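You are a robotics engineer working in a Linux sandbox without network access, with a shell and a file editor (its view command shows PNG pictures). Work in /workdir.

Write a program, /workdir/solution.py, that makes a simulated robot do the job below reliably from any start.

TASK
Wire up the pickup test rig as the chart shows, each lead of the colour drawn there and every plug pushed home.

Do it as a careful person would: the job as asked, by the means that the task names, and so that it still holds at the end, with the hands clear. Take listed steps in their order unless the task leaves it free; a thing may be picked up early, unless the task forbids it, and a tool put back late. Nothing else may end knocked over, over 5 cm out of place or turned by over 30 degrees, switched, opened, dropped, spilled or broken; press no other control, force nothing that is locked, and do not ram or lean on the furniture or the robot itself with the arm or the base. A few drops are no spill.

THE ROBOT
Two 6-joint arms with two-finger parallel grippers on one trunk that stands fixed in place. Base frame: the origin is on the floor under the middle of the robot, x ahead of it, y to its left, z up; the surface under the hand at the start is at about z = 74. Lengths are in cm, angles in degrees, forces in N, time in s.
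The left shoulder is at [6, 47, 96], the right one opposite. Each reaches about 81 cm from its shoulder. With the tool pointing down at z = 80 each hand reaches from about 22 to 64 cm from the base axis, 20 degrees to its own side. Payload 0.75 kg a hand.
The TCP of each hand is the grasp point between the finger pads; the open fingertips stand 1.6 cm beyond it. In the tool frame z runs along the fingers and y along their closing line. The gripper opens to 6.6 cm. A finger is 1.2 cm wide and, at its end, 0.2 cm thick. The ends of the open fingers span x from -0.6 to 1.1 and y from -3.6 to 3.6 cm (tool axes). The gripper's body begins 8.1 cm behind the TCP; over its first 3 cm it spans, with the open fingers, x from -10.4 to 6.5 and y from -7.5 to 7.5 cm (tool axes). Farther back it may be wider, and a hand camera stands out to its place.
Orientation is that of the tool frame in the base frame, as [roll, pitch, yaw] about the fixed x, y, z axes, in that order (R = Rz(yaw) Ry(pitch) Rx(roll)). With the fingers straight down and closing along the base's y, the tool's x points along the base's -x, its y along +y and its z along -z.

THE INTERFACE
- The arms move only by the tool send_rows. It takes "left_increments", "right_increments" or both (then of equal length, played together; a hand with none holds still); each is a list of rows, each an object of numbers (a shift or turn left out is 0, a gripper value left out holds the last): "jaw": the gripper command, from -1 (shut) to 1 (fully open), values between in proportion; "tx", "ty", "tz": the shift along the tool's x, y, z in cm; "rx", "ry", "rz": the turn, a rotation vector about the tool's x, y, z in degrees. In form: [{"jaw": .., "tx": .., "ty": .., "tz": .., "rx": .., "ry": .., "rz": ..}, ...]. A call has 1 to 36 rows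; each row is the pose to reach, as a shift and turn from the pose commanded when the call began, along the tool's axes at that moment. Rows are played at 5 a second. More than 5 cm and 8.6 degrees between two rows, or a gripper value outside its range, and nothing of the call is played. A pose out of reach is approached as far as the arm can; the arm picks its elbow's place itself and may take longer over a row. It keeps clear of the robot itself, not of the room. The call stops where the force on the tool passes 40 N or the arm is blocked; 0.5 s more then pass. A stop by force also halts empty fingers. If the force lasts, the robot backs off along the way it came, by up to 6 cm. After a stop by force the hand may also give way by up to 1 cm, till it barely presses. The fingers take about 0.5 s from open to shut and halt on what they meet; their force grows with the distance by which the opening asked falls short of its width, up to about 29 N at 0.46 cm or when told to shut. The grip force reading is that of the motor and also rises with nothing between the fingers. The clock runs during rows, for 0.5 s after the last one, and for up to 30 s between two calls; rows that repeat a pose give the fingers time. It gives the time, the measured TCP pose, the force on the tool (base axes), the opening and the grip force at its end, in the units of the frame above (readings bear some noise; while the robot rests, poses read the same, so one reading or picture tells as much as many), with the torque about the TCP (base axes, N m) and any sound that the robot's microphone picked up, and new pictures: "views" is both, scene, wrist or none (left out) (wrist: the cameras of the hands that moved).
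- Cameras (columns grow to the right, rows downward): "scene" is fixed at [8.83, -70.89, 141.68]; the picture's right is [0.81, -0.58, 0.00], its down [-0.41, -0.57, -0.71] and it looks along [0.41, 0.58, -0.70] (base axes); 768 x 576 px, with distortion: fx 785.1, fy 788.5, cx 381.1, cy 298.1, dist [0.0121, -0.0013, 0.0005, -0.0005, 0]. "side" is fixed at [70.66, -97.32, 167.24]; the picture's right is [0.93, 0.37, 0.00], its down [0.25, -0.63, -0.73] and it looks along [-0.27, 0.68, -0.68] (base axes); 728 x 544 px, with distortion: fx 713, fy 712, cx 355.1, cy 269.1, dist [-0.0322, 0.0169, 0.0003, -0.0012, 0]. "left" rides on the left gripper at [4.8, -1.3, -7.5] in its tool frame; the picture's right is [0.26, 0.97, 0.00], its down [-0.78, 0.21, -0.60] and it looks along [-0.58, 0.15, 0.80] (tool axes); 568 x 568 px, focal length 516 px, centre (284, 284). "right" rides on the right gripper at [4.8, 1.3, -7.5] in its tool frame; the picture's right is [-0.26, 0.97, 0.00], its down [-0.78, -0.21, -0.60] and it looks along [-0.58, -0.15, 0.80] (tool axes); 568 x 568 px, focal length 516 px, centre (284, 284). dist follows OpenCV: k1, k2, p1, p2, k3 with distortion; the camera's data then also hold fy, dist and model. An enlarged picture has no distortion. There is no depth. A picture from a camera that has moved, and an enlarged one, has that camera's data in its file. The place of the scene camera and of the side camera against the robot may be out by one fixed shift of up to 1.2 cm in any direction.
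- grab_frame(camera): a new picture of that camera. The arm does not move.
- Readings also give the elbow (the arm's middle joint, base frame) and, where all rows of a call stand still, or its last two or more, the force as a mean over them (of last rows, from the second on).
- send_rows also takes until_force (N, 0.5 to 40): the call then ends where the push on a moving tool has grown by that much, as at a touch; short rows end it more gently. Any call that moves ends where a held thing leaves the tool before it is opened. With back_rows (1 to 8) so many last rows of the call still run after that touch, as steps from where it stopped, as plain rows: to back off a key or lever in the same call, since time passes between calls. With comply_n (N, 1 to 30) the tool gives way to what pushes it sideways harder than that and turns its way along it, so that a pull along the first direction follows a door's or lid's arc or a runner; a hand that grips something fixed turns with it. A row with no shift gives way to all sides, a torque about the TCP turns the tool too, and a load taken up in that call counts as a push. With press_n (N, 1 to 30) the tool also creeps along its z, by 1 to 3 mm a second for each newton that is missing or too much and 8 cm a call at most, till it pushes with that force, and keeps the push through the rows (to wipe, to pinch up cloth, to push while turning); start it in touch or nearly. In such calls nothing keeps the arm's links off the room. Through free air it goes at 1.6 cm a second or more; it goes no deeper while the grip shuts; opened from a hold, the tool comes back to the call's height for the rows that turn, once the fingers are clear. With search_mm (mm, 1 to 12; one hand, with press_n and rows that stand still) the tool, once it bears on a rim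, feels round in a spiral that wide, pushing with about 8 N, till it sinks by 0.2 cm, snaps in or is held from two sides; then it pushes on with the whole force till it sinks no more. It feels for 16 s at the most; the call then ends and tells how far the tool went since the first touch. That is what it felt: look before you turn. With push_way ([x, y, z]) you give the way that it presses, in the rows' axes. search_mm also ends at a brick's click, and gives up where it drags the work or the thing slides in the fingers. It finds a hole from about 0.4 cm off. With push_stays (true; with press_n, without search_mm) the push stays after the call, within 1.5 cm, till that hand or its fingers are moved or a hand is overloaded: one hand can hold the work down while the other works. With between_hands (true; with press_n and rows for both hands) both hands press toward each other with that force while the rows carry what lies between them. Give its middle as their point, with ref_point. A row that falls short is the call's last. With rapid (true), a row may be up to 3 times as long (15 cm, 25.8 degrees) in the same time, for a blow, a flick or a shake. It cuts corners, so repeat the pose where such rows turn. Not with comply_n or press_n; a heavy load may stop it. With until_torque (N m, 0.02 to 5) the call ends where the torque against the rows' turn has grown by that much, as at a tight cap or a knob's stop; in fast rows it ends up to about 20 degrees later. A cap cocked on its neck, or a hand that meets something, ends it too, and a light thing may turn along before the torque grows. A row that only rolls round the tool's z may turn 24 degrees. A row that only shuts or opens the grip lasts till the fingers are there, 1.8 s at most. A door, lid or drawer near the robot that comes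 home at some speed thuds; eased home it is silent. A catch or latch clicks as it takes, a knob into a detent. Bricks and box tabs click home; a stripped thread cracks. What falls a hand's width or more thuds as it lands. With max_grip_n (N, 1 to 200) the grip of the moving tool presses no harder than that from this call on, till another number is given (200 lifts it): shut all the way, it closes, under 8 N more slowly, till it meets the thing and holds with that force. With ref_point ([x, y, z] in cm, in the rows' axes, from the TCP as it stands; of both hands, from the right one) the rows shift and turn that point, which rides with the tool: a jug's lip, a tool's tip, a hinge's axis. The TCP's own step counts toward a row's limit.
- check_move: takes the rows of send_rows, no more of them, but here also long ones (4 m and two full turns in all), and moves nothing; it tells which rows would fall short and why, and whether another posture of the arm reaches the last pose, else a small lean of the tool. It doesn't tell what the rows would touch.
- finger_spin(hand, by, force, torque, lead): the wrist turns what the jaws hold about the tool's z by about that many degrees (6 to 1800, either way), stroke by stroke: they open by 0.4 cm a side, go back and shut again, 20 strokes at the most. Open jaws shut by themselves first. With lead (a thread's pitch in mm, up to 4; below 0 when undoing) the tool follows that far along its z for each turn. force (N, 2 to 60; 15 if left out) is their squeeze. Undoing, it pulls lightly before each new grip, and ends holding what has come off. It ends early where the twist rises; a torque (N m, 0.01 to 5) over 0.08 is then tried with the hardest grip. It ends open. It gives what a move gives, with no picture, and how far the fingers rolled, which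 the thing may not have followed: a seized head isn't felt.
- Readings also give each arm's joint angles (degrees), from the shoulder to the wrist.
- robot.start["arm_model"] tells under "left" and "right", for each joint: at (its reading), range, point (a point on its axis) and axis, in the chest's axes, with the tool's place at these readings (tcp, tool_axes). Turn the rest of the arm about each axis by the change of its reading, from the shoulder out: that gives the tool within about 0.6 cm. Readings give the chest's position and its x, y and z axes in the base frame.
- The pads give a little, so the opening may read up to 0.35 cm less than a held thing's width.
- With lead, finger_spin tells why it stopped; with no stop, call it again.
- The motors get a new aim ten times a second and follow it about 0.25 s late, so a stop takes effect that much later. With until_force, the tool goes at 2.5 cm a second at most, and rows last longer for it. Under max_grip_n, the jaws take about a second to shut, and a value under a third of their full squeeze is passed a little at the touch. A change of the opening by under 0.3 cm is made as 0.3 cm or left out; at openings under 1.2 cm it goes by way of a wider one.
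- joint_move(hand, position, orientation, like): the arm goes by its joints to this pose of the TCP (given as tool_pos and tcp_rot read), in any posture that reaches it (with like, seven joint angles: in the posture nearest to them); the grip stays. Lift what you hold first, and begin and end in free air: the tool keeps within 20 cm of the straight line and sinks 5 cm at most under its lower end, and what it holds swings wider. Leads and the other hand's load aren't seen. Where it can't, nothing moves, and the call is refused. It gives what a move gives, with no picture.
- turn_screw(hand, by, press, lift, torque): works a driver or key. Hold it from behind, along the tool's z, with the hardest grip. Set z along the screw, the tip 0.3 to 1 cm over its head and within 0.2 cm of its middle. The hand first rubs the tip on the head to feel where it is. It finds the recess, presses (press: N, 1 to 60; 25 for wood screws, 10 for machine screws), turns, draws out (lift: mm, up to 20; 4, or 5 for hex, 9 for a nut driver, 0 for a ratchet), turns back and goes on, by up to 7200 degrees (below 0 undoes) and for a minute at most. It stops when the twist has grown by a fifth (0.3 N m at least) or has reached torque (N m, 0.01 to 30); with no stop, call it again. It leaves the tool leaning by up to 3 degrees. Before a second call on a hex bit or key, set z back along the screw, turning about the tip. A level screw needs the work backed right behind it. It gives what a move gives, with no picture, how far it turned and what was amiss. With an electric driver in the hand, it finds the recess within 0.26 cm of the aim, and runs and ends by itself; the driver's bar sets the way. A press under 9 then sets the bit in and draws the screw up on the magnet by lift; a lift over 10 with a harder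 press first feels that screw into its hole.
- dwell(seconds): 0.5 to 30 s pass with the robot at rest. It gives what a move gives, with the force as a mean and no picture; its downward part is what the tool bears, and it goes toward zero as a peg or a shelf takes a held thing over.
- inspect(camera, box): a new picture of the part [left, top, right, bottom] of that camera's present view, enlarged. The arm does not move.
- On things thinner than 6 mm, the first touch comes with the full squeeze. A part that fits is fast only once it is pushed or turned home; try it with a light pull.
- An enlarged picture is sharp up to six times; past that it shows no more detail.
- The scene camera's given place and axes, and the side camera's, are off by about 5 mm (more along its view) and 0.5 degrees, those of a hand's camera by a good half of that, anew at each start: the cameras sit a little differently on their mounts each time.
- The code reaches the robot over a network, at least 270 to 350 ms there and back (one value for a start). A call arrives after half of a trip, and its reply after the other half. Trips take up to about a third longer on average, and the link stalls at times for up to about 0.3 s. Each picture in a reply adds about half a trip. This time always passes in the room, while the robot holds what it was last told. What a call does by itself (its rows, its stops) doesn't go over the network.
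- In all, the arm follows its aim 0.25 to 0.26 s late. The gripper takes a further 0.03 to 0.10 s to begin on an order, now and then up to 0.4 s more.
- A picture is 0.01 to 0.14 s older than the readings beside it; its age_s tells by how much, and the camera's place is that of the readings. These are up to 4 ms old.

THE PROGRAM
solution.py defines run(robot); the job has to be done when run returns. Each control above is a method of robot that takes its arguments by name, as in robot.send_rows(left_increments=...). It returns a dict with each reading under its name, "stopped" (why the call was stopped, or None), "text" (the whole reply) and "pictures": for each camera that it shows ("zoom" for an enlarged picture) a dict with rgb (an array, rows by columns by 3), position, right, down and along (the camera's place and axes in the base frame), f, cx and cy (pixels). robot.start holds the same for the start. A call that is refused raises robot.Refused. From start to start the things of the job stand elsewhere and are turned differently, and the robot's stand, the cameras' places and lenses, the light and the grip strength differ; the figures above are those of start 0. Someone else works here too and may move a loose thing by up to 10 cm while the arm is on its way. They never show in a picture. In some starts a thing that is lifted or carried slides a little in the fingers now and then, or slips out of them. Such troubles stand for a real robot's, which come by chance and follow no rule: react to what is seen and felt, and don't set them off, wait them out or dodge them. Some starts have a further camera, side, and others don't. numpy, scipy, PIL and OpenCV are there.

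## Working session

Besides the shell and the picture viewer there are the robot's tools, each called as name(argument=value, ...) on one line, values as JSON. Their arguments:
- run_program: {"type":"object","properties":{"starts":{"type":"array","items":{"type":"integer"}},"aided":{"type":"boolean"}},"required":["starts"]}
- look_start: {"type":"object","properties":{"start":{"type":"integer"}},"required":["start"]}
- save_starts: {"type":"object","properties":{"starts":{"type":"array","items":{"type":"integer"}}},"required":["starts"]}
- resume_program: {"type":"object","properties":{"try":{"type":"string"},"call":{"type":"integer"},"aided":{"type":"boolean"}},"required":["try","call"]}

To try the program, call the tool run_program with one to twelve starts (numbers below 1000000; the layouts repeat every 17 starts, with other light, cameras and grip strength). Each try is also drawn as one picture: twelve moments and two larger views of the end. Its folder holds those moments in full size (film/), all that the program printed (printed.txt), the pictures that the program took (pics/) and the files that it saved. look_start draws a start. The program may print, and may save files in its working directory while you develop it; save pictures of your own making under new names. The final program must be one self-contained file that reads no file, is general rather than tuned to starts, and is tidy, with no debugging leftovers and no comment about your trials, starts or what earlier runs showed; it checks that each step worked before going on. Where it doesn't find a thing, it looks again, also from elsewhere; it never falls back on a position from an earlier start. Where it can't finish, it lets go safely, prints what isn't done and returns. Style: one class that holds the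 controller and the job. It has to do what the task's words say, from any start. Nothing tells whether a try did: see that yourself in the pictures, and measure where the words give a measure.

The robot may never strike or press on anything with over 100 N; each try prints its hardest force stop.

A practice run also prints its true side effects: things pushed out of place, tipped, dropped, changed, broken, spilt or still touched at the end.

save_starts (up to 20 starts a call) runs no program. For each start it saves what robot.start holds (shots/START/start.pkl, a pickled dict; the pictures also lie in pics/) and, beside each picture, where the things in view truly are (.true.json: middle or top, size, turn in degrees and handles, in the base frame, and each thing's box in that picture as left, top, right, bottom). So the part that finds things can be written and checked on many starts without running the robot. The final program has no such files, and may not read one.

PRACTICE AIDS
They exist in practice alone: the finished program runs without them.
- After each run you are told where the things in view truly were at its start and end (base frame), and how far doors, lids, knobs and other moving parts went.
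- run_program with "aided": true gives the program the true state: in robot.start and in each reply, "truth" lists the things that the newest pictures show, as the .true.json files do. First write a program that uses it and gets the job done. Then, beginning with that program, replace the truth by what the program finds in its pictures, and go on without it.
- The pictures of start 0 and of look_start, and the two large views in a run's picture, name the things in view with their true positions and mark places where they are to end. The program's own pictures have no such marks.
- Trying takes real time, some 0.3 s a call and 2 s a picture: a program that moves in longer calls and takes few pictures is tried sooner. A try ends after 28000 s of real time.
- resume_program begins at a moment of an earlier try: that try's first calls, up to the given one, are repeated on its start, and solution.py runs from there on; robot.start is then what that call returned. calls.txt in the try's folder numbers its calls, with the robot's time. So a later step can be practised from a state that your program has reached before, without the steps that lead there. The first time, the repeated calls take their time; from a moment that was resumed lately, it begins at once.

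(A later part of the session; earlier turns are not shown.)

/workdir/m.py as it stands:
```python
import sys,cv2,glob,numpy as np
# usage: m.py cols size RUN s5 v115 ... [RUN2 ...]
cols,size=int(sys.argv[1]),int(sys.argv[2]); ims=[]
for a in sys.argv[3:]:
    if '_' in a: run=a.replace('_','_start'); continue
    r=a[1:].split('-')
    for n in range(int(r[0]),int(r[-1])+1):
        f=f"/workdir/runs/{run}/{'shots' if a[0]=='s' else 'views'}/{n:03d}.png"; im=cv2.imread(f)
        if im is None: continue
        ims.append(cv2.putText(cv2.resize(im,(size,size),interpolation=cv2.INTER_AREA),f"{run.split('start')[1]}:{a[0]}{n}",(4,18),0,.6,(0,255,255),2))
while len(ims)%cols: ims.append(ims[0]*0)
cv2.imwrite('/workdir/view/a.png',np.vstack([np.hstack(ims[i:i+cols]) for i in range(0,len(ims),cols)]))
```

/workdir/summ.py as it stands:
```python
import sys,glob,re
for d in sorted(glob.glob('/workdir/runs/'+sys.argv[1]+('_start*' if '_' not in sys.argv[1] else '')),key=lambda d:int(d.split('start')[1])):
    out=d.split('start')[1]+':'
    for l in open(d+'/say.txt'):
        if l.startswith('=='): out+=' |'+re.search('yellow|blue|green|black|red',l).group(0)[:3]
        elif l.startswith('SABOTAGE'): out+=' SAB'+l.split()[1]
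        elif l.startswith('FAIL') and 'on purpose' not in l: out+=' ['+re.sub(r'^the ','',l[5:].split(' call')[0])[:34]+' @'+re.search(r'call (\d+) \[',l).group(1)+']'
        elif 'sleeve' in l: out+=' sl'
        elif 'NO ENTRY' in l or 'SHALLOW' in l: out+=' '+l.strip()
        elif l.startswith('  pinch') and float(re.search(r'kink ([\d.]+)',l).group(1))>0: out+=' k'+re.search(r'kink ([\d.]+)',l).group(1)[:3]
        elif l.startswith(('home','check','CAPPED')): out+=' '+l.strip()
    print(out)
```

run_program(starts=[35,38,45,46,47,48,49,50,53,58,59,68], aided=true)

```text
start 35: the program ran to its end; ended at 1421 s after 449 calls; force stops 0; side effects: tr neck lead is still touched; tr middle lead is still touched; tr amp lead is still touched; tr bridge lead is still touched; picture: runs/046_start35/film.png
truly, at the start (base frame, cm): blue lead middle [57.3, 31.0, 74.3]; blue plug middle [56.3, 21.5, 74.6], turned 118.0 degrees; blue plug middle [52.5, 22.7, 74.6], turned 29.0 degrees; yellow lead middle [43.5, 31.1, 74.3]; yellow plug middle [47.7, 22.5, 74.6], turned 104.0 degrees; yellow plug middle [43.9, 21.6, 74.6], turned 75.0 degrees; red lead middle [40.2, 35.1, 74.4]; red plug middle [40.1, 26.0, 74.6], turned -171.0 degrees; red plug middle [36.0, 26.6, 74.6], turned 161.0 degrees; black lead middle [26.1, 33.8, 74.3]; black plug middle [27.6, 24.3, 74.6], turned 135.0 degrees; black plug middle [23.6, 24.5, 74.6], turned 117.0 degrees; green lead middle [52.3, -34.1, 74.3]; green plug middle [53.3, -24.6, 74.6], turned 54.0 degrees; green plug middle [49.3, -25.0, 74.6], turned 141.0 degrees; black lead middle [39.6, -37.0, 74.3]
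truly, at the end (base frame, cm): blue lead middle [47.8, 1.8, 85.1]; blue plug middle [41.1, 2.1, 79.3], turned 93.0 degrees; blue plug middle [51.7, 9.5, 79.3], turned 105.0 degrees; yellow lead middle [42.9, -7.2, 84.9]; yellow plug middle [40.9, -3.0, 79.4], turned 110.0 degrees; yellow plug middle [51.6, -1.6, 79.3], turned 101.0 degrees; red lead middle [40.1, 35.0, 74.3]; red plug middle [39.7, 25.8, 74.6], turned 129.0 degrees; red plug middle [35.9, 26.6, 74.6], turned 128.0 degrees; black lead middle [37.1, 1.5, 85.2]; black plug middle [30.3, 0.9, 79.3], turned 83.0 degrees; black plug middle [42.9, 9.9, 89.5], turned 180.0 degrees; green lead middle [44.2, -12.3, 86.6]; green plug middle [41.1, -7.5, 79.3], turned 52.0 degrees; green plug middle [51.7, -12.5, 79.3], turned 74.0 degrees; black lead middle [39.6, -37.0, 74.3]
black lead: askew on purpose
black lead: the right hand does not have the cord
black lead: the right hand does not have the cord
black lead: the right hand does not have the cord
black lead: the left hand does not reach that far
black lead: the left hand does not reach that far

start 38: the program ran to its end; ended at 1708 s after 622 calls; force stops 0; side effects: none; picture: runs/046_start38/film.png
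truly, at the start (base frame, cm): blue lead middle [54.0, 39.6, 74.3]; blue plug middle [55.3, 30.2, 74.6], turned 132.0 degrees; blue plug middle [51.3, 30.5, 74.6], turned 43.0 degrees; yellow lead middle [44.7, 37.1, 74.3]; yellow plug middle [47.8, 28.1, 74.6], turned 121.0 degrees; yellow plug middle [43.8, 27.6, 74.6], turned 130.0 degrees; red lead middle [35.0, 34.1, 74.3]; red plug middle [38.1, 25.3, 74.6], turned 148.0 degrees; red plug middle [34.1, 24.8, 74.6], turned 143.0 degrees; black lead middle [24.2, 33.9, 74.3]; black plug middle [27.6, 24.9, 74.6], turned 147.0 degrees; black plug middle [23.7, 24.3, 74.6], turned 128.0 degrees; green lead middle [52.7, -28.3, 74.3]; green plug middle [52.7, -18.8, 74.6], turned 60.0 degrees; green plug middle [48.8, -19.6, 74.6], turned 147.0 degrees; black lead middle [46.7, -28.6, 74.3]
truly, at the end (base frame, cm): blue lead middle [47.7, 8.1, 86.7]; blue plug middle [41.1, 7.1, 79.3], turned 82.0 degrees; blue plug middle [51.7, 14.5, 79.3], turned 110.0 degrees; yellow lead middle [46.8, -0.2, 87.0]; yellow plug middle [41.1, 2.3, 79.3], turned 87.0 degrees; yellow plug middle [51.7, 3.5, 79.3], turned 106.0 degrees; red lead middle [35.6, 14.3, 87.7]; red plug middle [30.3, 16.8, 79.6], turned 100.0 degrees; red plug middle [41.1, 16.0, 79.5], turned 104.0 degrees; black lead middle [28.4, 11.8, 85.9]; black plug middle [30.3, 5.9, 79.3], turned 85.0 degrees; black plug middle [30.3, 12.1, 79.3], turned 44.0 degrees; green lead middle [47.0, -2.8, 87.4]; green plug middle [41.1, -2.5, 79.3], turned 56.0 degrees; green plug middle [51.7, -7.5, 79.3], turned 71.0 degrees; black lead middle [28.3, -4.9, 85.5]

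start 45: the program ran to its end; ended at 1912 s after 645 calls; force stops 0; side effects: tr volume lead b is still touched; picture: runs/046_start45/film.png
truly, at the start (base frame, cm): blue lead middle [72.2, 29.6, 74.3]; blue plug middle [68.4, 20.8, 74.6], turned 101.0 degrees; blue plug middle [65.2, 23.1, 74.6], turned 12.0 degrees; yellow lead middle [56.2, 34.8, 74.3]; yellow plug middle [59.7, 25.9, 74.6], turned 124.0 degrees; yellow plug middle [55.8, 25.3, 74.6], turned 132.0 degrees; red lead middle [46.7, 33.2, 74.3]; red plug middle [51.3, 25.2, 74.6], turned 158.0 degrees; red plug middle [47.5, 23.9, 74.6], turned 154.0 degrees; black lead middle [39.2, 31.1, 74.3]; black plug middle [38.8, 21.6, 74.6], turned 124.0 degrees; black plug middle [34.9, 22.6, 74.6], turned 107.0 degrees; green lead middle [65.3, -37.2, 74.3]; green plug middle [62.7, -28.0, 74.6], turned 76.0 degrees; green plug middle [59.2, -29.9, 74.6], turned 163.0 degrees; black lead middle [53.2, -33.7, 74.3]
truly, at the end (base frame, cm): blue lead middle [57.6, 3.3, 86.9]; blue plug middle [51.1, 2.1, 79.3], turned 131.0 degrees; blue plug middle [61.7, 9.5, 79.3], turned 110.0 degrees; yellow lead middle [56.8, -5.1, 87.1]; yellow plug middle [51.1, -2.7, 79.3], turned 101.0 degrees; yellow plug middle [61.7, -1.5, 79.3], turned 127.0 degrees; red lead middle [46.7, 33.2, 74.3]; red plug middle [51.3, 25.2, 74.6], turned 158.0 degrees; red plug middle [47.5, 23.9, 74.6], turned 154.0 degrees; black lead middle [42.1, 5.2, 85.3]; black plug middle [40.3, 0.9, 79.3], turned 95.0 degrees; black plug middle [40.3, 7.1, 79.3], turned -80.0 degrees; green lead middle [57.1, -7.9, 87.4]; green plug middle [51.1, -7.5, 79.3], turned 106.0 degrees; green plug middle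 [61.7, -12.5, 79.3], turned 73.0 degrees; black lead middle [43.6, -5.1, 92.8]
blue lead: askew on purpose
blue lead: no plug hangs there
blue lead: no plug hangs there
blue lead: no plug hangs there
black lead: askew on purpose
black lead: the right hand does not have the cord
black lead: askew on purpose
black lead: the left hand does not have the cord

start 46: the program ran to its end; ended at 1757 s after 602 calls; force stops 0; side effects: none; picture: runs/046_start46/film.png
truly, at the start (base frame, cm): blue lead middle [73.4, 41.3, 74.3]; blue plug middle [70.4, 32.3, 74.6], turned 105.0 degrees; blue plug middle [66.9, 34.3, 74.6], turned 16.0 degrees; yellow lead middle [61.4, 42.2, 74.3]; yellow plug middle [58.7, 33.0, 74.6], turned 86.0 degrees; yellow plug middle [55.2, 34.9, 74.6], turned 95.0 degrees; red lead middle [46.8, 44.3, 74.3]; red plug middle [50.2, 35.6, 74.6], turned 149.0 degrees; red plug middle [46.2, 35.0, 74.6], turned 145.0 degrees; black lead middle [35.1, 44.6, 74.3]; black plug middle [38.3, 35.6, 74.6], turned 146.0 degrees; black plug middle [34.4, 35.0, 74.6], turned 127.0 degrees; green lead middle [59.3, -29.1, 74.3]; green plug middle [63.0, -20.3, 74.6], turned 37.0 degrees; green plug middle [59.1, -19.6, 74.6], turned 124.0 degrees; black lead middle [50.6, -24.2, 74.3]
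truly, at the end (base frame, cm): blue lead middle [57.7, 13.3, 87.0]; blue plug middle [51.1, 12.1, 79.3], turned 133.0 degrees; blue plug middle [61.7, 19.5, 79.3], turned 108.0 degrees; yellow lead middle [56.8, 4.9, 87.0]; yellow plug middle [51.1, 7.3, 79.3], turned 83.0 degrees; yellow plug middle [61.7, 8.5, 79.3], turned 109.0 degrees; red lead middle [46.0, 19.8, 87.9]; red plug middle [40.3, 21.9, 79.5], turned 118.0 degrees; red plug middle [51.1, 21.0, 79.5], turned 109.0 degrees; black lead middle [37.9, 15.9, 86.6]; black plug middle [40.3, 10.9, 79.3], turned 103.0 degrees; black plug middle [40.3, 17.1, 79.3], turned 73.0 degrees; green lead middle [57.0, 2.0, 87.6]; green plug middle [51.1, 2.5, 79.3], turned 55.0 degrees; green plug middle [61.7, -2.5, 79.3], turned 70.0 degrees; black lead middle [38.0, 1.0, 86.3]

start 47: the program ran to its end; ended at 1741 s after 614 calls; force stops 0; side effects: none; picture: runs/046_start47/film.png
truly, at the start (base frame, cm): blue lead middle [62.6, 37.2, 74.3]; blue plug middle [62.2, 27.6, 74.6], turned 121.0 degrees; blue plug middle [58.3, 28.7, 74.6], turned 32.0 degrees; yellow lead middle [52.2, 34.5, 74.3]; yellow plug middle [54.4, 25.2, 74.6], turned 116.0 degrees; yellow plug middle [50.4, 25.1, 74.6], turned 124.0 degrees; red lead middle [40.9, 39.1, 74.3]; red plug middle [45.7, 31.2, 74.6], turned 152.0 degrees; red plug middle [41.9, 29.8, 74.6], turned 59.0 degrees; black lead middle [34.1, 37.4, 74.3]; black plug middle [34.6, 27.8, 74.6], turned 133.0 degrees; black plug middle [30.7, 28.5, 74.6], turned 128.0 degrees; green lead middle [55.0, -31.0, 74.3]; green plug middle [56.6, -21.6, 74.6], turned 50.0 degrees; green plug middle [52.6, -21.8, 74.6], turned 138.0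 degrees; black lead middle [47.7, -30.0, 74.3]
truly, at the end (base frame, cm): blue lead middle [52.7, 8.1, 86.7]; blue plug middle [46.1, 7.1, 79.3], turned 100.0 degrees; blue plug middle [56.7, 14.5, 79.3], turned 107.0 degrees; yellow lead middle [51.8, -0.1, 87.1]; yellow plug middle [46.1, 2.3, 79.3], turned 97.0 degrees; yellow plug middle [56.7, 3.5, 79.3], turned 104.0 degrees; red lead middle [40.7, 15.1, 88.0]; red plug middle [35.3, 16.9, 79.5], turned 107.0 degrees; red plug middle [46.1, 16.0, 79.5], turned 107.0 degrees; black lead middle [35.1, 9.4, 88.2]; black plug middle [35.3, 5.9, 79.3], turned 90.0 degrees; black plug middle [35.3, 12.1, 79.3], turned 114.0 degrees; green lead middle [51.9, -3.0, 87.6]; green plug middle [46.1, -2.5, 79.3], turned 53.0 degrees; green plug middle [56.7, -7.5, 79.4], turned 71.0 degrees; black lead middle [33.2, -4.7, 85.6]

start 48: the program ran to its end; ended at 2223 s after 818 calls; force stops 1, the hardest at 40 N; side effects: none; picture: runs/046_start48/film.png
truly, at the start (base frame, cm): blue lead middle [59.1, 29.5, 74.3]; blue plug middle [58.8, 20.0, 74.6], turned 122.0 degrees; blue plug middle [54.9, 20.9, 74.6], turned 33.0 degrees; yellow lead middle [44.6, 33.9, 74.3]; yellow plug middle [46.7, 24.6, 74.6], turned 115.0 degrees; yellow plug middle [42.7, 24.5, 74.6], turned 124.0 degrees; red lead middle [34.6, 34.7, 74.4]; red plug middle [38.8, 26.0, 74.6], turned 26.0 degrees; red plug middle [34.9, 26.0, 74.6], turned 36.0 degrees; black lead middle [30.0, 34.4, 74.4]; black plug middle [31.3, 25.4, 74.6], turned -104.0 degrees; black plug middle [27.6, 24.8, 74.6], turned 153.0 degrees; green lead middle [51.4, -38.6, 74.3]; green plug middle [53.8, -29.4, 74.6], turned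 46.0 degrees; green plug middle [49.8, -29.3, 74.6], turned 133.0 degrees; black lead middle [35.4, -33.2, 74.3]
truly, at the end (base frame, cm): blue lead middle [47.5, 3.4, 87.1]; blue plug middle [41.1, 2.1, 79.3], turned 120.0 degrees; blue plug middle [51.7, 9.5, 79.3], turned 110.0 degrees; yellow lead middle [46.8, -4.2, 87.7]; yellow plug middle [41.1, -2.7, 79.3], turned 121.0 degrees; yellow plug middle [51.7, -1.5, 79.3], turned 101.0 degrees; red lead middle [35.8, 9.6, 87.8]; red plug middle [30.3, 11.9, 79.5], turned 143.0 degrees; red plug middle [41.1, 11.0, 79.5], turned 103.0 degrees; black lead middle [28.0, 6.3, 86.2]; black plug middle [30.3, 0.9, 79.3], turned 86.0 degrees; black plug middle [30.3, 7.1, 79.3], turned 61.0 degrees; green lead middle [46.7, -8.5, 87.8]; green plug middle [41.1, -7.5, 79.3], turned 79.0 degrees; green plug middle [51.7, -12.5, 79.3], turned 73.0 degrees; black lead middle [28.2, -9.9, 86.2]
black lead: askew on purpose
black lead: askew on purpose
black lead: stopped in row 4 (right hand): the force on the tool passed its limit at 40 N (the readings are from after the stop); the commanded pose is now the measured one
black lead: the plug has turned in the fingers
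black lead: askew on purpose

start 49: the program ran to its end; ended at 1161 s after 362 calls; force stops 0; side effects: tr neck lead a is still touched; tr middle lead is still touched; picture: runs/046_start49/film.png
truly, at the start (base frame, cm): blue lead middle [63.3, 40.7, 74.3]; blue plug middle [68.6, 32.8, 74.6], turned 158.0 degrees; blue plug middle [64.9, 31.3, 74.6], turned 69.0 degrees; yellow lead middle [54.4, 41.6, 74.3]; yellow plug middle [57.0, 32.4, 74.6], turned 121.0 degrees; yellow plug middle [53.0, 32.2, 74.6], turned 128.0 degrees; red lead middle [47.7, 40.9, 74.3]; red plug middle [48.5, 31.7, 74.6], turned 133.0 degrees; red plug middle [44.6, 32.1, 74.6], turned 129.0 degrees; black lead middle [36.3, 42.6, 74.3]; black plug middle [37.7, 33.1, 74.6], turned 134.0 degrees; black plug middle [33.7, 33.4, 74.6], turned 116.0 degrees; green lead middle [61.4, -26.0, 74.3]; green plug middle [65.0, -17.2, 74.6], turned 38.0 degrees; green plug middle [61.0, -16.5, 74.6], turned 126.0 degrees; black lead middle [47.6, -22.5, 74.4]
truly, at the end (base frame, cm): blue lead middle [60.7, 19.8, 92.7]; blue plug middle [54.8, 19.6, 91.1], turned 155.0 degrees; blue plug middle [61.7, 19.5, 79.3], turned 108.0 degrees; yellow lead middle [57.3, 7.1, 88.0]; yellow plug middle [51.1, 7.3, 79.3], turned 160.0 degrees; yellow plug middle [61.7, 8.5, 79.3], turned 152.0 degrees; red lead middle [47.7, 40.9, 74.3]; red plug middle [48.5, 31.7, 74.6], turned 133.0 degrees; red plug middle [44.6, 32.1, 74.6], turned 129.0 degrees; black lead middle [36.3, 42.6, 74.3]; black plug middle [37.7, 33.1, 74.6], turned 134.0 degrees; black plug middle [33.7, 33.4, 74.6], turned 116.0 degrees; green lead middle [61.4, -26.0, 74.3]; green plug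 middle [65.0, -17.2, 74.6], turned 38.0 degrees; green plug middle [61.0, -16.5, 74.6], turned 126.0 degrees; black lead middle [47.6, -22.5, 74.4]
yellow lead: askew on purpose
yellow lead: no plug hangs there
yellow lead: no plug hangs there
yellow lead: no plug hangs there
yellow lead: the plug has turned in the fingers
blue lead: askew on purpose
blue lead: no plug hangs there

start 50: the program ran to its end; ended at 1173 s after 379 calls; force stops 0; side effects: none; picture: runs/046_start50/film.png
truly, at the start (base frame, cm): blue lead middle [63.9, 37.6, 74.3]; blue plug middle [63.1, 28.1, 74.6], turned 119.0 degrees; blue plug middle [59.3, 29.2, 74.6], turned 30.0 degrees; yellow lead middle [52.7, 35.7, 74.3]; yellow plug middle [54.4, 26.3, 74.6], turned 113.0 degrees; yellow plug middle [50.4, 26.4, 74.6], turned 122.0 degrees; red lead middle [44.6, 35.5, 74.3]; red plug middle [46.1, 26.3, 74.6], turned 137.0 degrees; red plug middle [42.1, 26.5, 74.6], turned 133.0 degrees; black lead middle [31.0, 39.2, 74.3]; black plug middle [34.3, 30.2, 74.6], turned 147.0 degrees; black plug middle [30.3, 29.6, 74.6], turned 128.0 degrees; green lead middle [51.8, -35.8, 75.3]; green plug middle [56.5, -27.6, 74.6], turned -178.0 degrees; green plug middle [53.1, -27.3, 74.7], turned 83.0 degrees; black lead middle [44.7, -29.3, 74.3]
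truly, at the end (base frame, cm): blue lead middle [52.5, 8.3, 87.0]; blue plug middle [46.1, 7.1, 79.3], turned 102.0 degrees; blue plug middle [56.7, 14.5, 79.3], turned 111.0 degrees; yellow lead middle [51.9, 1.1, 87.8]; yellow plug middle [46.1, 2.3, 79.3], turned 164.0 degrees; yellow plug middle [56.7, 3.5, 79.3], turned 118.0 degrees; red lead middle [44.6, 35.5, 74.3]; red plug middle [46.1, 26.3, 74.6], turned 137.0 degrees; red plug middle [42.1, 26.5, 74.6], turned 133.0 degrees; black lead middle [31.0, 39.2, 74.3]; black plug middle [34.3, 30.2, 74.6], turned 147.0 degrees; black plug middle [30.3, 29.6, 74.6], turned 128.0 degrees; green lead middle [51.8, -35.7, 75.3]; green plug middle [56.5, -27.7, 74.6], turned 152.0 degrees; green plug middle [53.5, -27.2, 74.7], turned 84.0 degrees; black lead middle [44.7, -29.3, 74.3]
yellow lead: askew on purpose
yellow lead: no plug hangs there
yellow lead: no plug hangs there
yellow lead: no plug hangs there
yellow lead: the plug has turned in the fingers
green lead: the right hand does not have the plug

start 53: the program ran to its end; ended at 2254 s after 763 calls; force stops 1, the hardest at 40 N; side effects: none; picture: runs/046_start53/film.png
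truly, at the start (base frame, cm): blue lead middle [68.8, 31.9, 74.3]; blue plug middle [71.6, 22.8, 74.6], turned 141.0 degrees; blue plug middle [67.7, 22.4, 74.6], turned 52.0 degrees; yellow lead middle [55.7, 32.7, 74.3]; yellow plug middle [56.8, 22.7, 74.6], turned 35.0 degrees; yellow plug middle [52.3, 24.2, 74.6], turned 132.0 degrees; red lead middle [48.3, 30.3, 74.3]; red plug middle [49.7, 21.4, 74.6], turned 144.0 degrees; red plug middle [45.6, 21.1, 74.6], turned 31.0 degrees; black lead middle [34.4, 31.6, 74.3]; black plug middle [36.9, 22.4, 74.6], turned 142.0 degrees; black plug middle [33.0, 22.1, 74.6], turned 123.0 degrees; green lead middle [61.7, -37.1, 74.3]; green plug middle [62.3, -27.6, 74.6], turned 56.0 degrees; green plug middle [58.4, -28.2, 74.6], turned 144.0 degrees; black lead middle [50.8, -34.9, 74.3]
truly, at the end (base frame, cm): blue lead middle [57.6, 3.6, 87.0]; blue plug middle [51.1, 2.1, 79.3], turned 152.0 degrees; blue plug middle [61.7, 9.5, 79.3], turned 111.0 degrees; yellow lead middle [56.7, 0.9, 86.3]; yellow plug middle [61.7, -1.5, 79.3], turned -20.0 degrees; yellow plug middle [51.1, -2.7, 79.3], turned 107.0 degrees; red lead middle [45.5, 9.6, 87.7]; red plug middle [40.3, 11.9, 79.5], turned 101.0 degrees; red plug middle [51.1, 11.0, 79.5], turned 111.0 degrees; black lead middle [38.0, 5.7, 86.7]; black plug middle [40.3, 0.9, 79.3], turned 97.0 degrees; black plug middle [40.3, 7.1, 79.3], turned 76.0 degrees; green lead middle [57.0, -7.6, 87.3]; green plug middle [51.1, -7.5, 79.3], turned 48.0 degrees; green plug middle [61.7, -12.5, 79.3], turned 73.0 degrees; black lead middle [38.5, -9.6, 86.0]
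blue lead: stopped in row 1 (left hand): the force on the tool passed its limit at 40 N (the readings are from after the stop); the commanded pose is now the measured one
blue lead: askew on purpose
blue lead: no plug hangs there
blue lead: no plug hangs there
blue lead: no plug hangs there

start 58: the program ran to its end; ended at 2250 s after 798 calls; force stops 1, the hardest at 40 N; side effects: none; picture: runs/046_start58/film.png
truly, at the start (base frame, cm): blue lead middle [67.1, 43.4, 74.3]; blue plug middle [70.0, 34.3, 74.6], turned 142.0 degrees; blue plug middle [66.1, 33.9, 74.6], turned 53.0 degrees; yellow lead middle [54.4, 39.9, 74.3]; yellow plug middle [58.9, 31.5, 74.6], turned 150.0 degrees; yellow plug middle [55.0, 30.3, 74.6], turned 156.0 degrees; red lead middle [51.8, 42.2, 74.5]; red plug middle [50.7, 32.9, 74.6], turned -174.0 degrees; red plug middle [47.0, 34.4, 74.6], turned 159.0 degrees; black lead middle [35.5, 44.9, 74.3]; black plug middle [41.4, 37.4, 74.6], turned 164.0 degrees; black plug middle [37.8, 35.6, 74.6], turned 145.0 degrees; green lead middle [68.1, -22.8, 74.3]; green plug middle [67.9, -13.3, 74.6], turned 61.0 degrees; green plug middle [64.1, -14.2, 74.6], turned 148.0 degrees; black lead middle [61.4, -23.9, 74.3]
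truly, at the end (base frame, cm): blue lead middle [57.5, 13.4, 87.1]; blue plug middle [51.1, 12.1, 79.3], turned 151.0 degrees; blue plug middle [61.7, 19.5, 79.3], turned 108.0 degrees; yellow lead middle [57.0, 5.0, 87.1]; yellow plug middle [51.1, 7.3, 79.3], turned 89.0 degrees; yellow plug middle [61.7, 8.5, 79.3], turned 109.0 degrees; red lead middle [45.6, 20.3, 88.0]; red plug middle [40.3, 21.9, 79.5], turned 136.0 degrees; red plug middle [51.1, 21.0, 79.5], turned 110.0 degrees; black lead middle [42.0, 14.0, 87.6]; black plug middle [40.3, 10.9, 79.3], turned 98.0 degrees; black plug middle [40.3, 17.1, 79.3], turned 126.0 degrees; green lead middle [57.2, 2.1, 87.4]; green plug middle [51.1, 2.5, 79.3], turned 51.0 degrees; green plug middle [61.7, -2.5, 79.3], turned 64.0 degrees; black lead middle [45.5, -2.3, 87.8]
green lead: stopped in row 1 (right hand): the force on the tool passed its limit at 40 N (the readings are from after the stop); the commanded pose is now the measured one
black lead: askew on purpose
black lead: the plug has turned in the fingers

start 59: the program ran to its end; ended at 970 s after 316 calls; force stops 0; side effects: tr neck lead a is still touched; picture: runs/046_start59/film.png
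truly, at the start (base frame, cm): blue lead middle [56.1, 32.7, 74.3]; blue plug middle [56.0, 23.2, 74.6], turned 123.0 degrees; blue plug middle [52.1, 24.0, 74.6], turned 34.0 degrees; yellow lead middle [45.4, 34.1, 74.3]; yellow plug middle [47.1, 24.7, 74.6], turned 112.0 degrees; yellow plug middle [43.1, 24.8, 74.6], turned 121.0 degrees; red lead middle [36.0, 30.4, 74.3]; red plug middle [38.8, 21.6, 74.6], turned 145.0 degrees; red plug middle [34.8, 21.2, 74.6], turned 141.0 degrees; black lead middle [25.4, 33.2, 74.3]; black plug middle [28.8, 24.3, 74.6], turned 147.0 degrees; black plug middle [24.9, 23.7, 74.6], turned 128.0 degrees; green lead middle [58.6, -32.2, 74.3]; green plug middle [55.0, -23.4, 74.6], turned 82.0 degrees; green plug middle [51.7, -25.6, 74.6], turned 170.0 degrees; black lead middle [45.3, -33.5, 74.3]
truly, at the end (base frame, cm): blue lead middle [50.8, 9.1, 92.8]; blue plug middle [44.7, 9.7, 91.4], turned 108.0 degrees; blue plug middle [51.7, 9.5, 79.3], turned 105.0 degrees; yellow lead middle [46.8, -4.4, 87.5]; yellow plug middle [41.1, -2.7, 79.3], turned 153.0 degrees; yellow plug middle [51.7, -1.5, 79.3], turned 103.0 degrees; red lead middle [36.0, 30.4, 74.3]; red plug middle [38.8, 21.6, 74.6], turned 145.0 degrees; red plug middle [34.8, 21.2, 74.6], turned 141.0 degrees; black lead middle [25.4, 33.2, 74.3]; black plug middle [28.8, 24.3, 74.6], turned 147.0 degrees; black plug middle [24.9, 23.7, 74.6], turned 128.0 degrees; green lead middle [58.6, -32.2, 74.3]; green plug middle [55.0, -23.4, 74.6], turned 82.0 degrees; green plug middle [51.7, -25.6, 74.6], turned 170.0 degrees; black lead middle [45.3, -33.5, 74.3]
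yellow lead: askew on purpose
yellow lead: no plug hangs there
yellow lead: no plug hangs there
yellow lead: no plug hangs there
blue lead: askew on purpose
blue lead: no plug hangs there
blue lead: no plug hangs there

start 68: the program ran to its end; ended at 1353 s after 419 calls; force stops 0; side effects: tr bridge lead a is still touched; picture: runs/046_start68/film.png
truly, at the start (base frame, cm): blue lead middle [56.1, 25.7, 74.3]; blue plug middle [57.3, 16.3, 74.6], turned 131.0 degrees; blue plug middle [53.3, 16.6, 74.6], turned 42.0 degrees; yellow lead middle [49.8, 27.4, 74.3]; yellow plug middle [48.3, 18.0, 74.6], turned 95.0 degrees; yellow plug middle [44.5, 19.4, 74.6], turned 102.0 degrees; red lead middle [38.0, 26.2, 74.3]; red plug middle [38.4, 16.9, 74.6], turned 130.0 degrees; red plug middle [34.5, 17.6, 74.6], turned 126.0 degrees; black lead middle [24.3, 25.5, 74.3]; black plug middle [26.7, 16.2, 74.6], turned 141.0 degrees; black plug middle [22.7, 16.1, 74.6], turned 122.0 degrees; green lead middle [58.6, -40.0, 74.3]; green plug middle [54.9, -31.2, 74.6], turned 82.0 degrees; green plug middle [51.7, -33.5, 74.6], turned 170.0 degrees; black lead middle [44.2, -41.9, 74.3]
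truly, at the end (base frame, cm): blue lead middle [47.6, -2.3, 86.0]; blue plug middle [41.1, -2.9, 79.3], turned 78.0 degrees; blue plug middle [51.7, 4.5, 79.3], turned 107.0 degrees; yellow lead middle [46.6, -9.6, 87.4]; yellow plug middle [41.1, -7.7, 79.3], turned 92.0 degrees; yellow plug middle [51.7, -6.5, 79.3], turned 103.0 degrees; red lead middle [38.0, 26.2, 74.3]; red plug middle [38.4, 16.9, 74.6], turned 130.0 degrees; red plug middle [34.5, 17.6, 74.6], turned 126.0 degrees; black lead middle [24.3, 25.5, 74.3]; black plug middle [26.7, 16.2, 74.6], turned 141.0 degrees; black plug middle [22.7, 16.1, 74.6], turned 122.0 degrees; green lead middle [50.6, -16.3, 92.7]; green plug middle [44.6, -17.7, 91.5], turned 97.0 degrees; green plug middle [51.7, -17.5, 79.3], turned 69.0 degrees; black lead middle [44.2, -41.9, 74.3]
blue lead: askew on purpose
blue lead: no plug hangs there
blue lead: no plug hangs there
blue lead: no plug hangs there
green lead: askew on purpose
green lead: no plug hangs there
green lead: no plug hangs there
```

```bash
cd /workdir; python3 summ.py 046; grep -A14 "SABOTAGE" runs/046_start35/say.txt | cut -c1-200 | head -40
```

```text
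35: |yel |blu |gre |bla SABH [right hand does not have the cord @342] [right hand does not have the cord @354] [right hand does not have the cord @366] [left hand does not reach that far @432] [left hand does not reach that far @448] CAPPED home 7 1420.6
38: |yel |blu |gre |bla |bla |bla |red NO ENTRY check 0 [] home 14 1708.3
45: |yel |blu SABH [no plug hangs there @187] [no plug hangs there @199] [no plug hangs there @211] k0.1 |gre |bla SABH [right hand does not have the cord @475] k0.4 |bla SABH k1.0 [left hand does not have the cord @644] CAPPED home 9 1911.0
46: |yel |blu |gre |bla |bla |bla |red NO ENTRY check 0 [] home 14 1756.9
47: |yel |blu |gre |bla |bla |bla |red check 0 [] home 14 1740.9
48: |yel |blu |gre |bla SABH |bla SABH [stopped in row 4 (right hand): the @464] NO ENTRY NO ENTRY [plug has turned in the fingers @523] |bla SABH |red NO ENTRY check 0 [] home 14 2222.9
49: |yel SABH [no plug hangs there @102] [no plug hangs there @118] [no plug hangs there @134] k0.1 [plug has turned in the fingers @185] |blu SABH [no plug hangs there @361] CAPPED home 3 1158.1
50: |yel SABH [no plug hangs there @104] [no plug hangs there @120] [no plug hangs there @136] k0.1 [plug has turned in the fingers @185] sl |blu |gre [right hand does not have the plug @378] CAPPED home 4 1171.7
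53: |yel |blu [stopped in row 1 (left hand): the  @111] SABH [no plug hangs there @207] [no plug hangs there @223] [no plug hangs there @239] k0.3 |gre |bla |bla |bla |red NO ENTRY check 0 [] home 14 2253.6
58: |yel |blu |gre [stopped in row 1 (right hand): the @210] |bla SABH |bla NO ENTRY [plug has turned in the fingers @533] NO ENTRY NO ENTRY |bla |red check 0 [] home 14 2249.7
59: |yel SABH [no plug hangs there @106] [no plug hangs there @120] [no plug hangs there @136] k0.2 |blu SABH [no plug hangs there @303] [no plug hangs there @315] CAPPED home 3 966.9
68: |yel |blu SABH [no plug hangs there @189] [no plug hangs there @205] [no plug hangs there @221] k0.2 |gre SABH [no plug hangs there @402] [no plug hangs there @418] CAPPED home 5 1346.9
SABOTAGE H
FAIL askew on purpose call 330 [1.22, 3.06]
  shot 4
 step black ['tone out'] [] plug None call 335 t 981.9
  hanging [132, 133] [([0.06, 0.08, 0.33], [-0.02, -0.01, -1. ], 0.67), ([-4.18, 1.52, 2.82], [-0.98, -0.17, 0.05], 0.62), ([-3.55, -1.17, 2.66], [-0.99, -0.07, 0.13], 0.62), ([-4.15, 0.36, 2.76], [0.
  back [-0.04 0.06 -0.17] 48.44 48.36
  pinch [38.27 1.51 96.68] kink 0.0 azimuth 70 [-0.26 -0.06 5.15]
  shot 5
FAIL the right hand does not have the cord call 342 [1.22, 2.6]
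  shot 6
 step black ['tone out'] [] plug None call 347 t 1028.6
  hanging [134, 135] [([0.1, 0.26, 0.05], [-0.07, -0.05, -1. ], 0.67), ([-3.91, -1.29, 2.47], [-0.93, -0.34, 0.14], 0.63), ([-0.39, 1.01, 2.07], [0.65, -0.3, -0.7 ], 0.62), ([-3.9, 1.14, 2.52], [0.98,
  back [0.01 0.15 -0.14] 46.57 48.36
  pinch [37.35 1.81 96.01] kink 0.0 azimuth 70 [-1.22 0.06 4.77]
  shot 7
```

```bash
cd /workdir; python3 m.py 3 480 046_35 s5 s7 v132 v133 046_59 v39-40; grep -A6 "SABOTAGE" runs/046_start59/say.txt | cut -c1-160 | head -8
```

```text
SABOTAGE H
FAIL askew on purpose call 89 [1.2, 3.03]
  shot 1
 step yellow ['middle pickup'] [] plug None call 95 t 295.3
  hanging [43, 44] []
  hanging [45, 46] [([0.14, -0.02, -2.22], [0.01, -0.03, -1. ], 0.49)]
  hanging [47, 48] []
--
```

View /workdir/view/a.png

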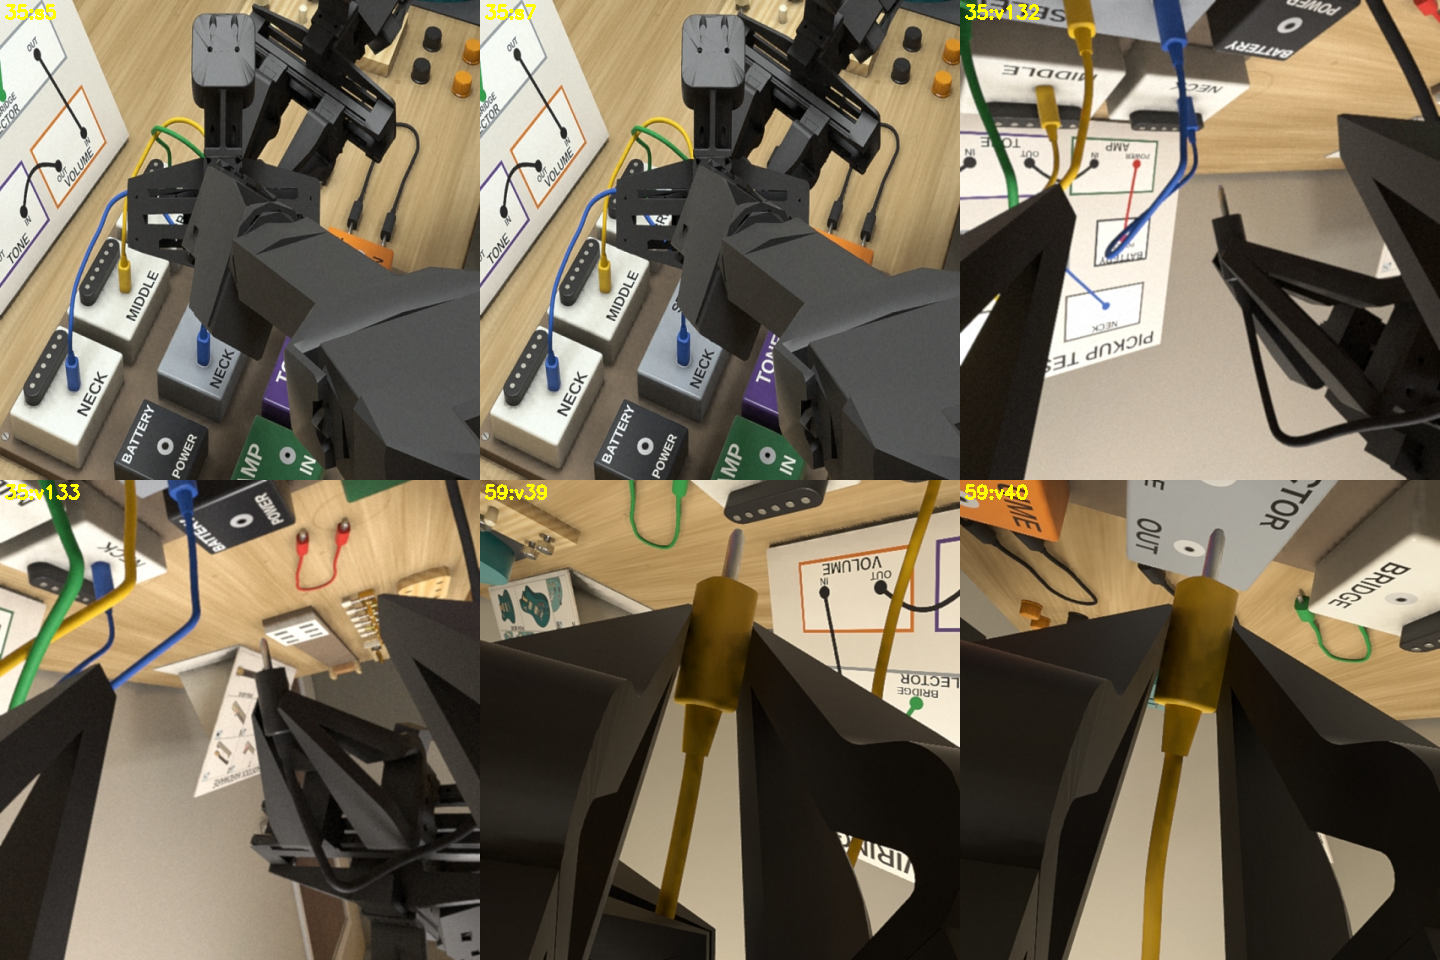

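```bash
cd /workdir; f(){ awk -v a="$2" -v b="$3" '/ step /{for(i=1;i<=NF;i++) if($i=="call") c=$(i+1)} c>=a && c<=b' runs/046_start$1/say.txt | cut -c1-150; }; echo 48; f 48 430 560 | head -70; 
```

```text
48
 step black ['tone in'] [] plug None call 441 t 1262.5
  approach volume out 82.37 50.17
  carried [-0.15 -0.03 0.04] [[-3.5, -2.3, 2.5]]
  in hand 170 [0.07 0. 1.07] was [0.11 0. 1.11] tilt 49.57 50.51 0.72
SABOTAGE H
FAIL askew on purpose call 446 [2.98, 1.23]
  shot 7
 step black ['tone in'] [] plug None call 451 t 1284.6
  hanging [171, 172] [([-0.23, 0.22, 0.16], [0.01, -0.01, -1. ], 0.67), ([-3.9, 1.58, 1.86], [-0.95, 0.28, 0.12], 0.65), ([-4.03, 0.34, 1.99], [-0.89,
  back [-0.04 0.12 -0.07] 49.84 49.57
  pinch [37.09 -3.82 96.42] kink 0.0 azimuth -70 [-0.15 0.1 5.05]
  shot 8
   TEXT ['stopped in row 4 (right hand): the force on the tool passed its limit at 40 N (the readings are from after the']
FAIL stopped in row 4 (right hand): the force on the tool passed its limit at 40 N (the readings are from after the stop); the commanded pose is now t
  shot 9
 step black ['tone in'] [] None cord call 470 t 1332.7
  hanging [176, 177] [([-1.03, -2.19, 0.63], [0.07, 0.07, -1. ], 0.77)]
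  take -30 1.1 178
  take 15 1.23 179
 step black ['tone in'] [] plug None call 489 t 1379.4
  approach volume out 82.37 50.17
  carried [-0.44 0.1 -0.18] [[-3.2, -2.8, 1.3]]
  in hand 182 [0.25 0.03 1.24] was [0.16 -0. 1.16] tilt 46.65 49.65 0.71
  ref 183 stroke err [0.07 -0.09 -0.1 ] hole [0.05 0. -0.1 ] seen [-0.08 0. 0. ]
   slip 0.09
  NO ENTRY
  in hand 186 [0.23 0.02 1.22] was [0.25 0.03 1.24] tilt 50.08 46.65 0.72
  ref 187 stroke err [0.31 -0.09 -0.09] hole [0.04 0.02 -0.09] seen [-0.1 -0. 0. ]
   slip 0.05
  try [0. 0.] got [0.13 -0.04 -0.06]
   slip 0.05 188
  try [-0.04 -0. ] got [-0.11 0.07 -0.16]
   press 5.0 tilt 48.25 [0.15 -0.03 -0.1 ] F [-3.7 0.67 7.8 ] 1.16
   slip 0.12 189
  NO ENTRY
  in hand 192 [0.17 0.01 1.17] was [0.23 0.02 1.22] tilt 70.49 50.08 0.58
  in hand 195 [0.2 0.01 1.18] was [0.23 0.02 1.22] tilt 70.74 50.08 0.56
  in hand 198 [0.17 0.01 1.17] was [0.23 0.02 1.22] tilt 70.49 50.08 0.57
FAIL the plug has turned in the fingers call 523 [3.04, 1.16]
  shot 10
   TEXT ["left hand out of reach, approached as far as the arm can: row 14 (row 14: the arm can't take that pose from th"]
 step black ['tone in'] [] plug None call 529 t 1467.3
  hanging [199, 200] [([0.18, 0.36, 0.53], [-0.05, -0.04, -1. ], 0.71), ([-3.76, -0.87, 0.83], [-0.66, -0.75, 0.03], 0.61), ([-3.91, 0.6, 2.39], [0.94
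  back [-0.09 0.04 -0.02] 74.33 70.49
  pinch [36.87 -3.51 96.7 ] kink 0.0 azimuth -70 [-0.78 0.27 4.98]
  shot 11
 step black ['tone in'] [] None cord call 540 t 1503.5
  hanging [203, 204] [([-0.99, 0.19, 0.24], [-0.17, -0.07, -0.98], 0.75)]
  take -30 1.16 205
 step black ['tone in'] [] plug None call 554 t 1538.7
  approach volume out 82.37 50.17
  carried [-0.18 -0.4 -0.49] [[0.2, 0.0, 1.8]]
  in hand 208 [0.37 -0.01 1.17] was [0.24 0. 1.06] tilt 50.91 49.53 0.75
  ref 209 stroke err [0.04 -0.11 -0.21] hole [0.26 0.05 -0.21] seen [-0.13 0.02 0. ]
   slip 0.01
  try [0. 0.] got [-0.01 -0.03 -0.43]
   slip 0.01 210
   press 6.0 tilt 51.26 [-0.06 0.04 -0.75] F [-2.41 1.2 7.3 ] 1.12
   shift 0 212
   press 11.0 tilt 52.69 [-0.11 0.01 -0.97] F [-6.08 2.48 16.6 ] 1.1
   press 13.0 tilt 54.83 [0.03 0.02 -1.03] F [-4.79 2.31 20.4 ] 1.1
   TEXT ['heard: snap']
   press 13.0 tilt 51.26 [-0.14 -0. -1.45] F [-2.95 1.68 13.7 ] 1.08
   press 13.0 tilt 51.26 [-0.09 -0. -1.47] F [-7.76 4.09 21.1 ] 1.1
  corner 0.57
  shot 12
== namespace(colour='black', sockets=('selector out', 'volume in'), side='right', worker='right', helper='left', carried=False, tried=[]) t 1584.9
```

```bash
cd /workdir; f(){ awk -v a="$2" -v b="$3" '/ step /{for(i=1;i<=NF;i++) if($i=="call") c=$(i+1)} c>=a && c<=b' runs/046_start$1/say.txt | cut -c1-150; }; echo 58; f 58 475 600 | head -64; echo 50; tail -22 runs/046_start50/say.txt | cut -c1-150
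```

```text
58
 step black ['tone in'] [] None cord call 487 t 1449.5
  hanging [186, 187] [([0.3, -0.71, 0.27], [0.06, 0.11, -0.99], 0.65)]
  take -30 1.09 188
  take 15 1.25 189
 step black ['tone in'] [] plug None call 509 t 1497.7
  approach volume out 78.49 50.12
  carried [0.27 0.05 -0.04] [[-3.4, -3.8, 1.5]]
  in hand 192 [0.46 -0.01 1.31] was [0.26 -0. 1.14] tilt 52.19 49.78 0.62
  ref 193 stroke err [0.27 0.04 0.14] hole [-0.01 -0.08 0.14] seen [0.36 -0.06 0. ]
   slip 0.04
  try [0. 0.] got [0.03 -0.1 -0.09]
   press 5.0 tilt 50.93 [0.06 0.03 -0.09] F [-2.76 0.62 8.5 ] 1.19
   slip 0.06 194
  NO ENTRY
  in hand 197 [0.47 0.02 1.31] was [0.46 -0.01 1.31] tilt 83.56 52.19 0.55
  in hand 200 [0.45 0.01 1.31] was [0.46 -0.01 1.31] tilt 89.04 52.19 0.55
  in hand 203 [0.39 0.01 1.3 ] was [0.46 -0.01 1.31] tilt 81.59 52.19 0.54
FAIL the plug has turned in the fingers call 533 [2.97, 1.19]
  shot 8
 step black ['tone in'] [] plug None call 538 t 1565.5
  hanging [204, 205] [([0.3, 0.24, 0.7 ], [0.05, 0.1, -0.99], 0.7), ([-3.72, -2.74, 0.51], [-0.73, -0.67, -0.13], 0.6), ([-4.12, 2.88, 1.09], [-0.29, 
  back [0.05 0.01 0.21] 74.58 81.59
  pinch [48.3 6.44 96.94] kink 0.0 azimuth -70 [-0.97 -0.25 5.04]
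  shot 9
 step black ['tone in'] [] None cord call 549 t 1602.6
  hanging [208, 209] [([-0.8, -0.22, 0.48], [-0.06, 0.05, -1. ], 0.7)]
  take -25 1.09 210
  take 20 1.22 211
 step black ['tone in'] [] plug None call 571 t 1650.8
  approach volume out 78.49 50.12
  carried [-0.01 0. 0.28] [[0.6, 1.2, 1.9]]
  in hand 214 [0.51 -0.01 1.39] was [0.25 0. 1.18] tilt 48.68 49.97 0.59
  ref 215 stroke err [0.21 -0.27 0.17] hole [-0.06 -0.06 0.17] seen [0.29 -0. 0. ]
   slip 0.08
  NO ENTRY
  in hand 218 [0.51 0.05 1.39] was [0.51 -0.01 1.39] tilt 55.62 48.68 0.64
  ref 219 stroke err [0.37 -0.25 0.1 ] hole [0.12 -0.07 0.1 ] seen [0.31 -0.05 0. ]
   slip 0.08
  NO ENTRY
  in hand 222 [0.52 0.09 1.4 ] was [0.51 0.05 1.39] tilt 65.74 55.62 0.62
  in hand 225 [0.5 0.11 1.39] was [0.51 0.05 1.39] tilt 59.90 55.62 0.61
  ref 226 stroke err [0.29 -0.05 0.09] hole [0.09 -0.1 0.09] seen [0.39 -0.06 0. ]
   slip 0.02
  try [0. 0.] got [0.02 0.03 -0.06]
   slip 0.0 227
  try [-0.04 0. ] got [-0.04 0.05 -0.06]
   slip 0.0 228
  try [0.04 -0.04] got [0.01 0.03 -0.25]
   slip 0.02 229
   press 6.0 tilt 60.92 [0.17 0.02 -0.34] F [-4.68 2.66 8. ] 1.22
   shift 1 231
   press 9.0 tilt 62.35 [0.14 -0. -0.46] F [-4.55 1.65 11.8 ] 1.22
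   shift 2 232
   press 9.0 tilt 65.21 [-0.1 0. -0.85] F [-5.44 1.77 10.9 ] 1.22
   shift 1 233
   press 11.0 tilt 62.35 [-0.06 -0.02 -1.02] F [-11.13 2.73 17.3 ] 1.19
   TEXT ['heard: snap']
   press 13.0 tilt 64.49 [-0.13 0.01 -1.66] F [-6.13 2.28 15.8 ] 1.09
   press 13.0 tilt 64.49 [-0.01 0.03 -1.79] F [-9.49 2.22 18.5 ] 1.09
  corner 0.55
  shot 10
== namespace(colour='black', sockets=('selector out', 'volume in'), side='right', worker='right', helper='left', carried=False, tried=[]) t 1762.5
50
   slip 0.0 142
   press 6.0 tilt 51.27 [0.01 -0.01 -0.67] F [-0.33 0.25 4.6 ] 1.15
   shift 0 144
   press 11.0 tilt 52.69 [-0.01 -0. -0.91] F [-3.85 -0.82 12.1 ] 1.15
   press 13.0 tilt 54.84 [0.14 -0.06 -1.07] F [-2.46 -0.89 16.5 ] 1.12
   TEXT ['heard: snap']
   press 13.0 tilt 51.27 [-0.05 -0.02 -1.48] F [-2.74 0.98 13.3 ] 1.1
   press 13.0 tilt 51.27 [0.02 0.01 -1.51] F [-7.27 -2.39 18.6 ] 1.1
  corner 0.70
  shot 7
== namespace(colour='green', sockets=('bridge pickup', 'selector bridge'), side='right', worker='right', helper='left', carried=False, tried=[]) t 112
 step green [] [] None None call 366 t 1124.7
  table views [145, 146, 147]
  found [([56.55, -28.21, 74.6 ], [0.63, 0.78, 0. ], 0.63), ([53.44, -27.94, 74.6 ], [-0.09, 1., 0. ], 0.61)]
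  option -9.1 [53.44 -27.94 74.6 ] right
  pick view 148 [([-0.04, 0.02, 0. ], 0.61)]
  pick view 149 [([0.02, 0.03, 0. ], 0.61)]
  closed 0.0 opening 3.4 at [0.83 -0.02 1.09] tilt 50.53
FAIL the right hand does not have the plug call 378 [2.2, 0.0]
  shot 8
CAPPED
home 4 1171.7
```

```bash
cd /workdir; python3 m.py 5 380 046_58 v192-196 046_48 v186-190
```

```text
(no output)
```

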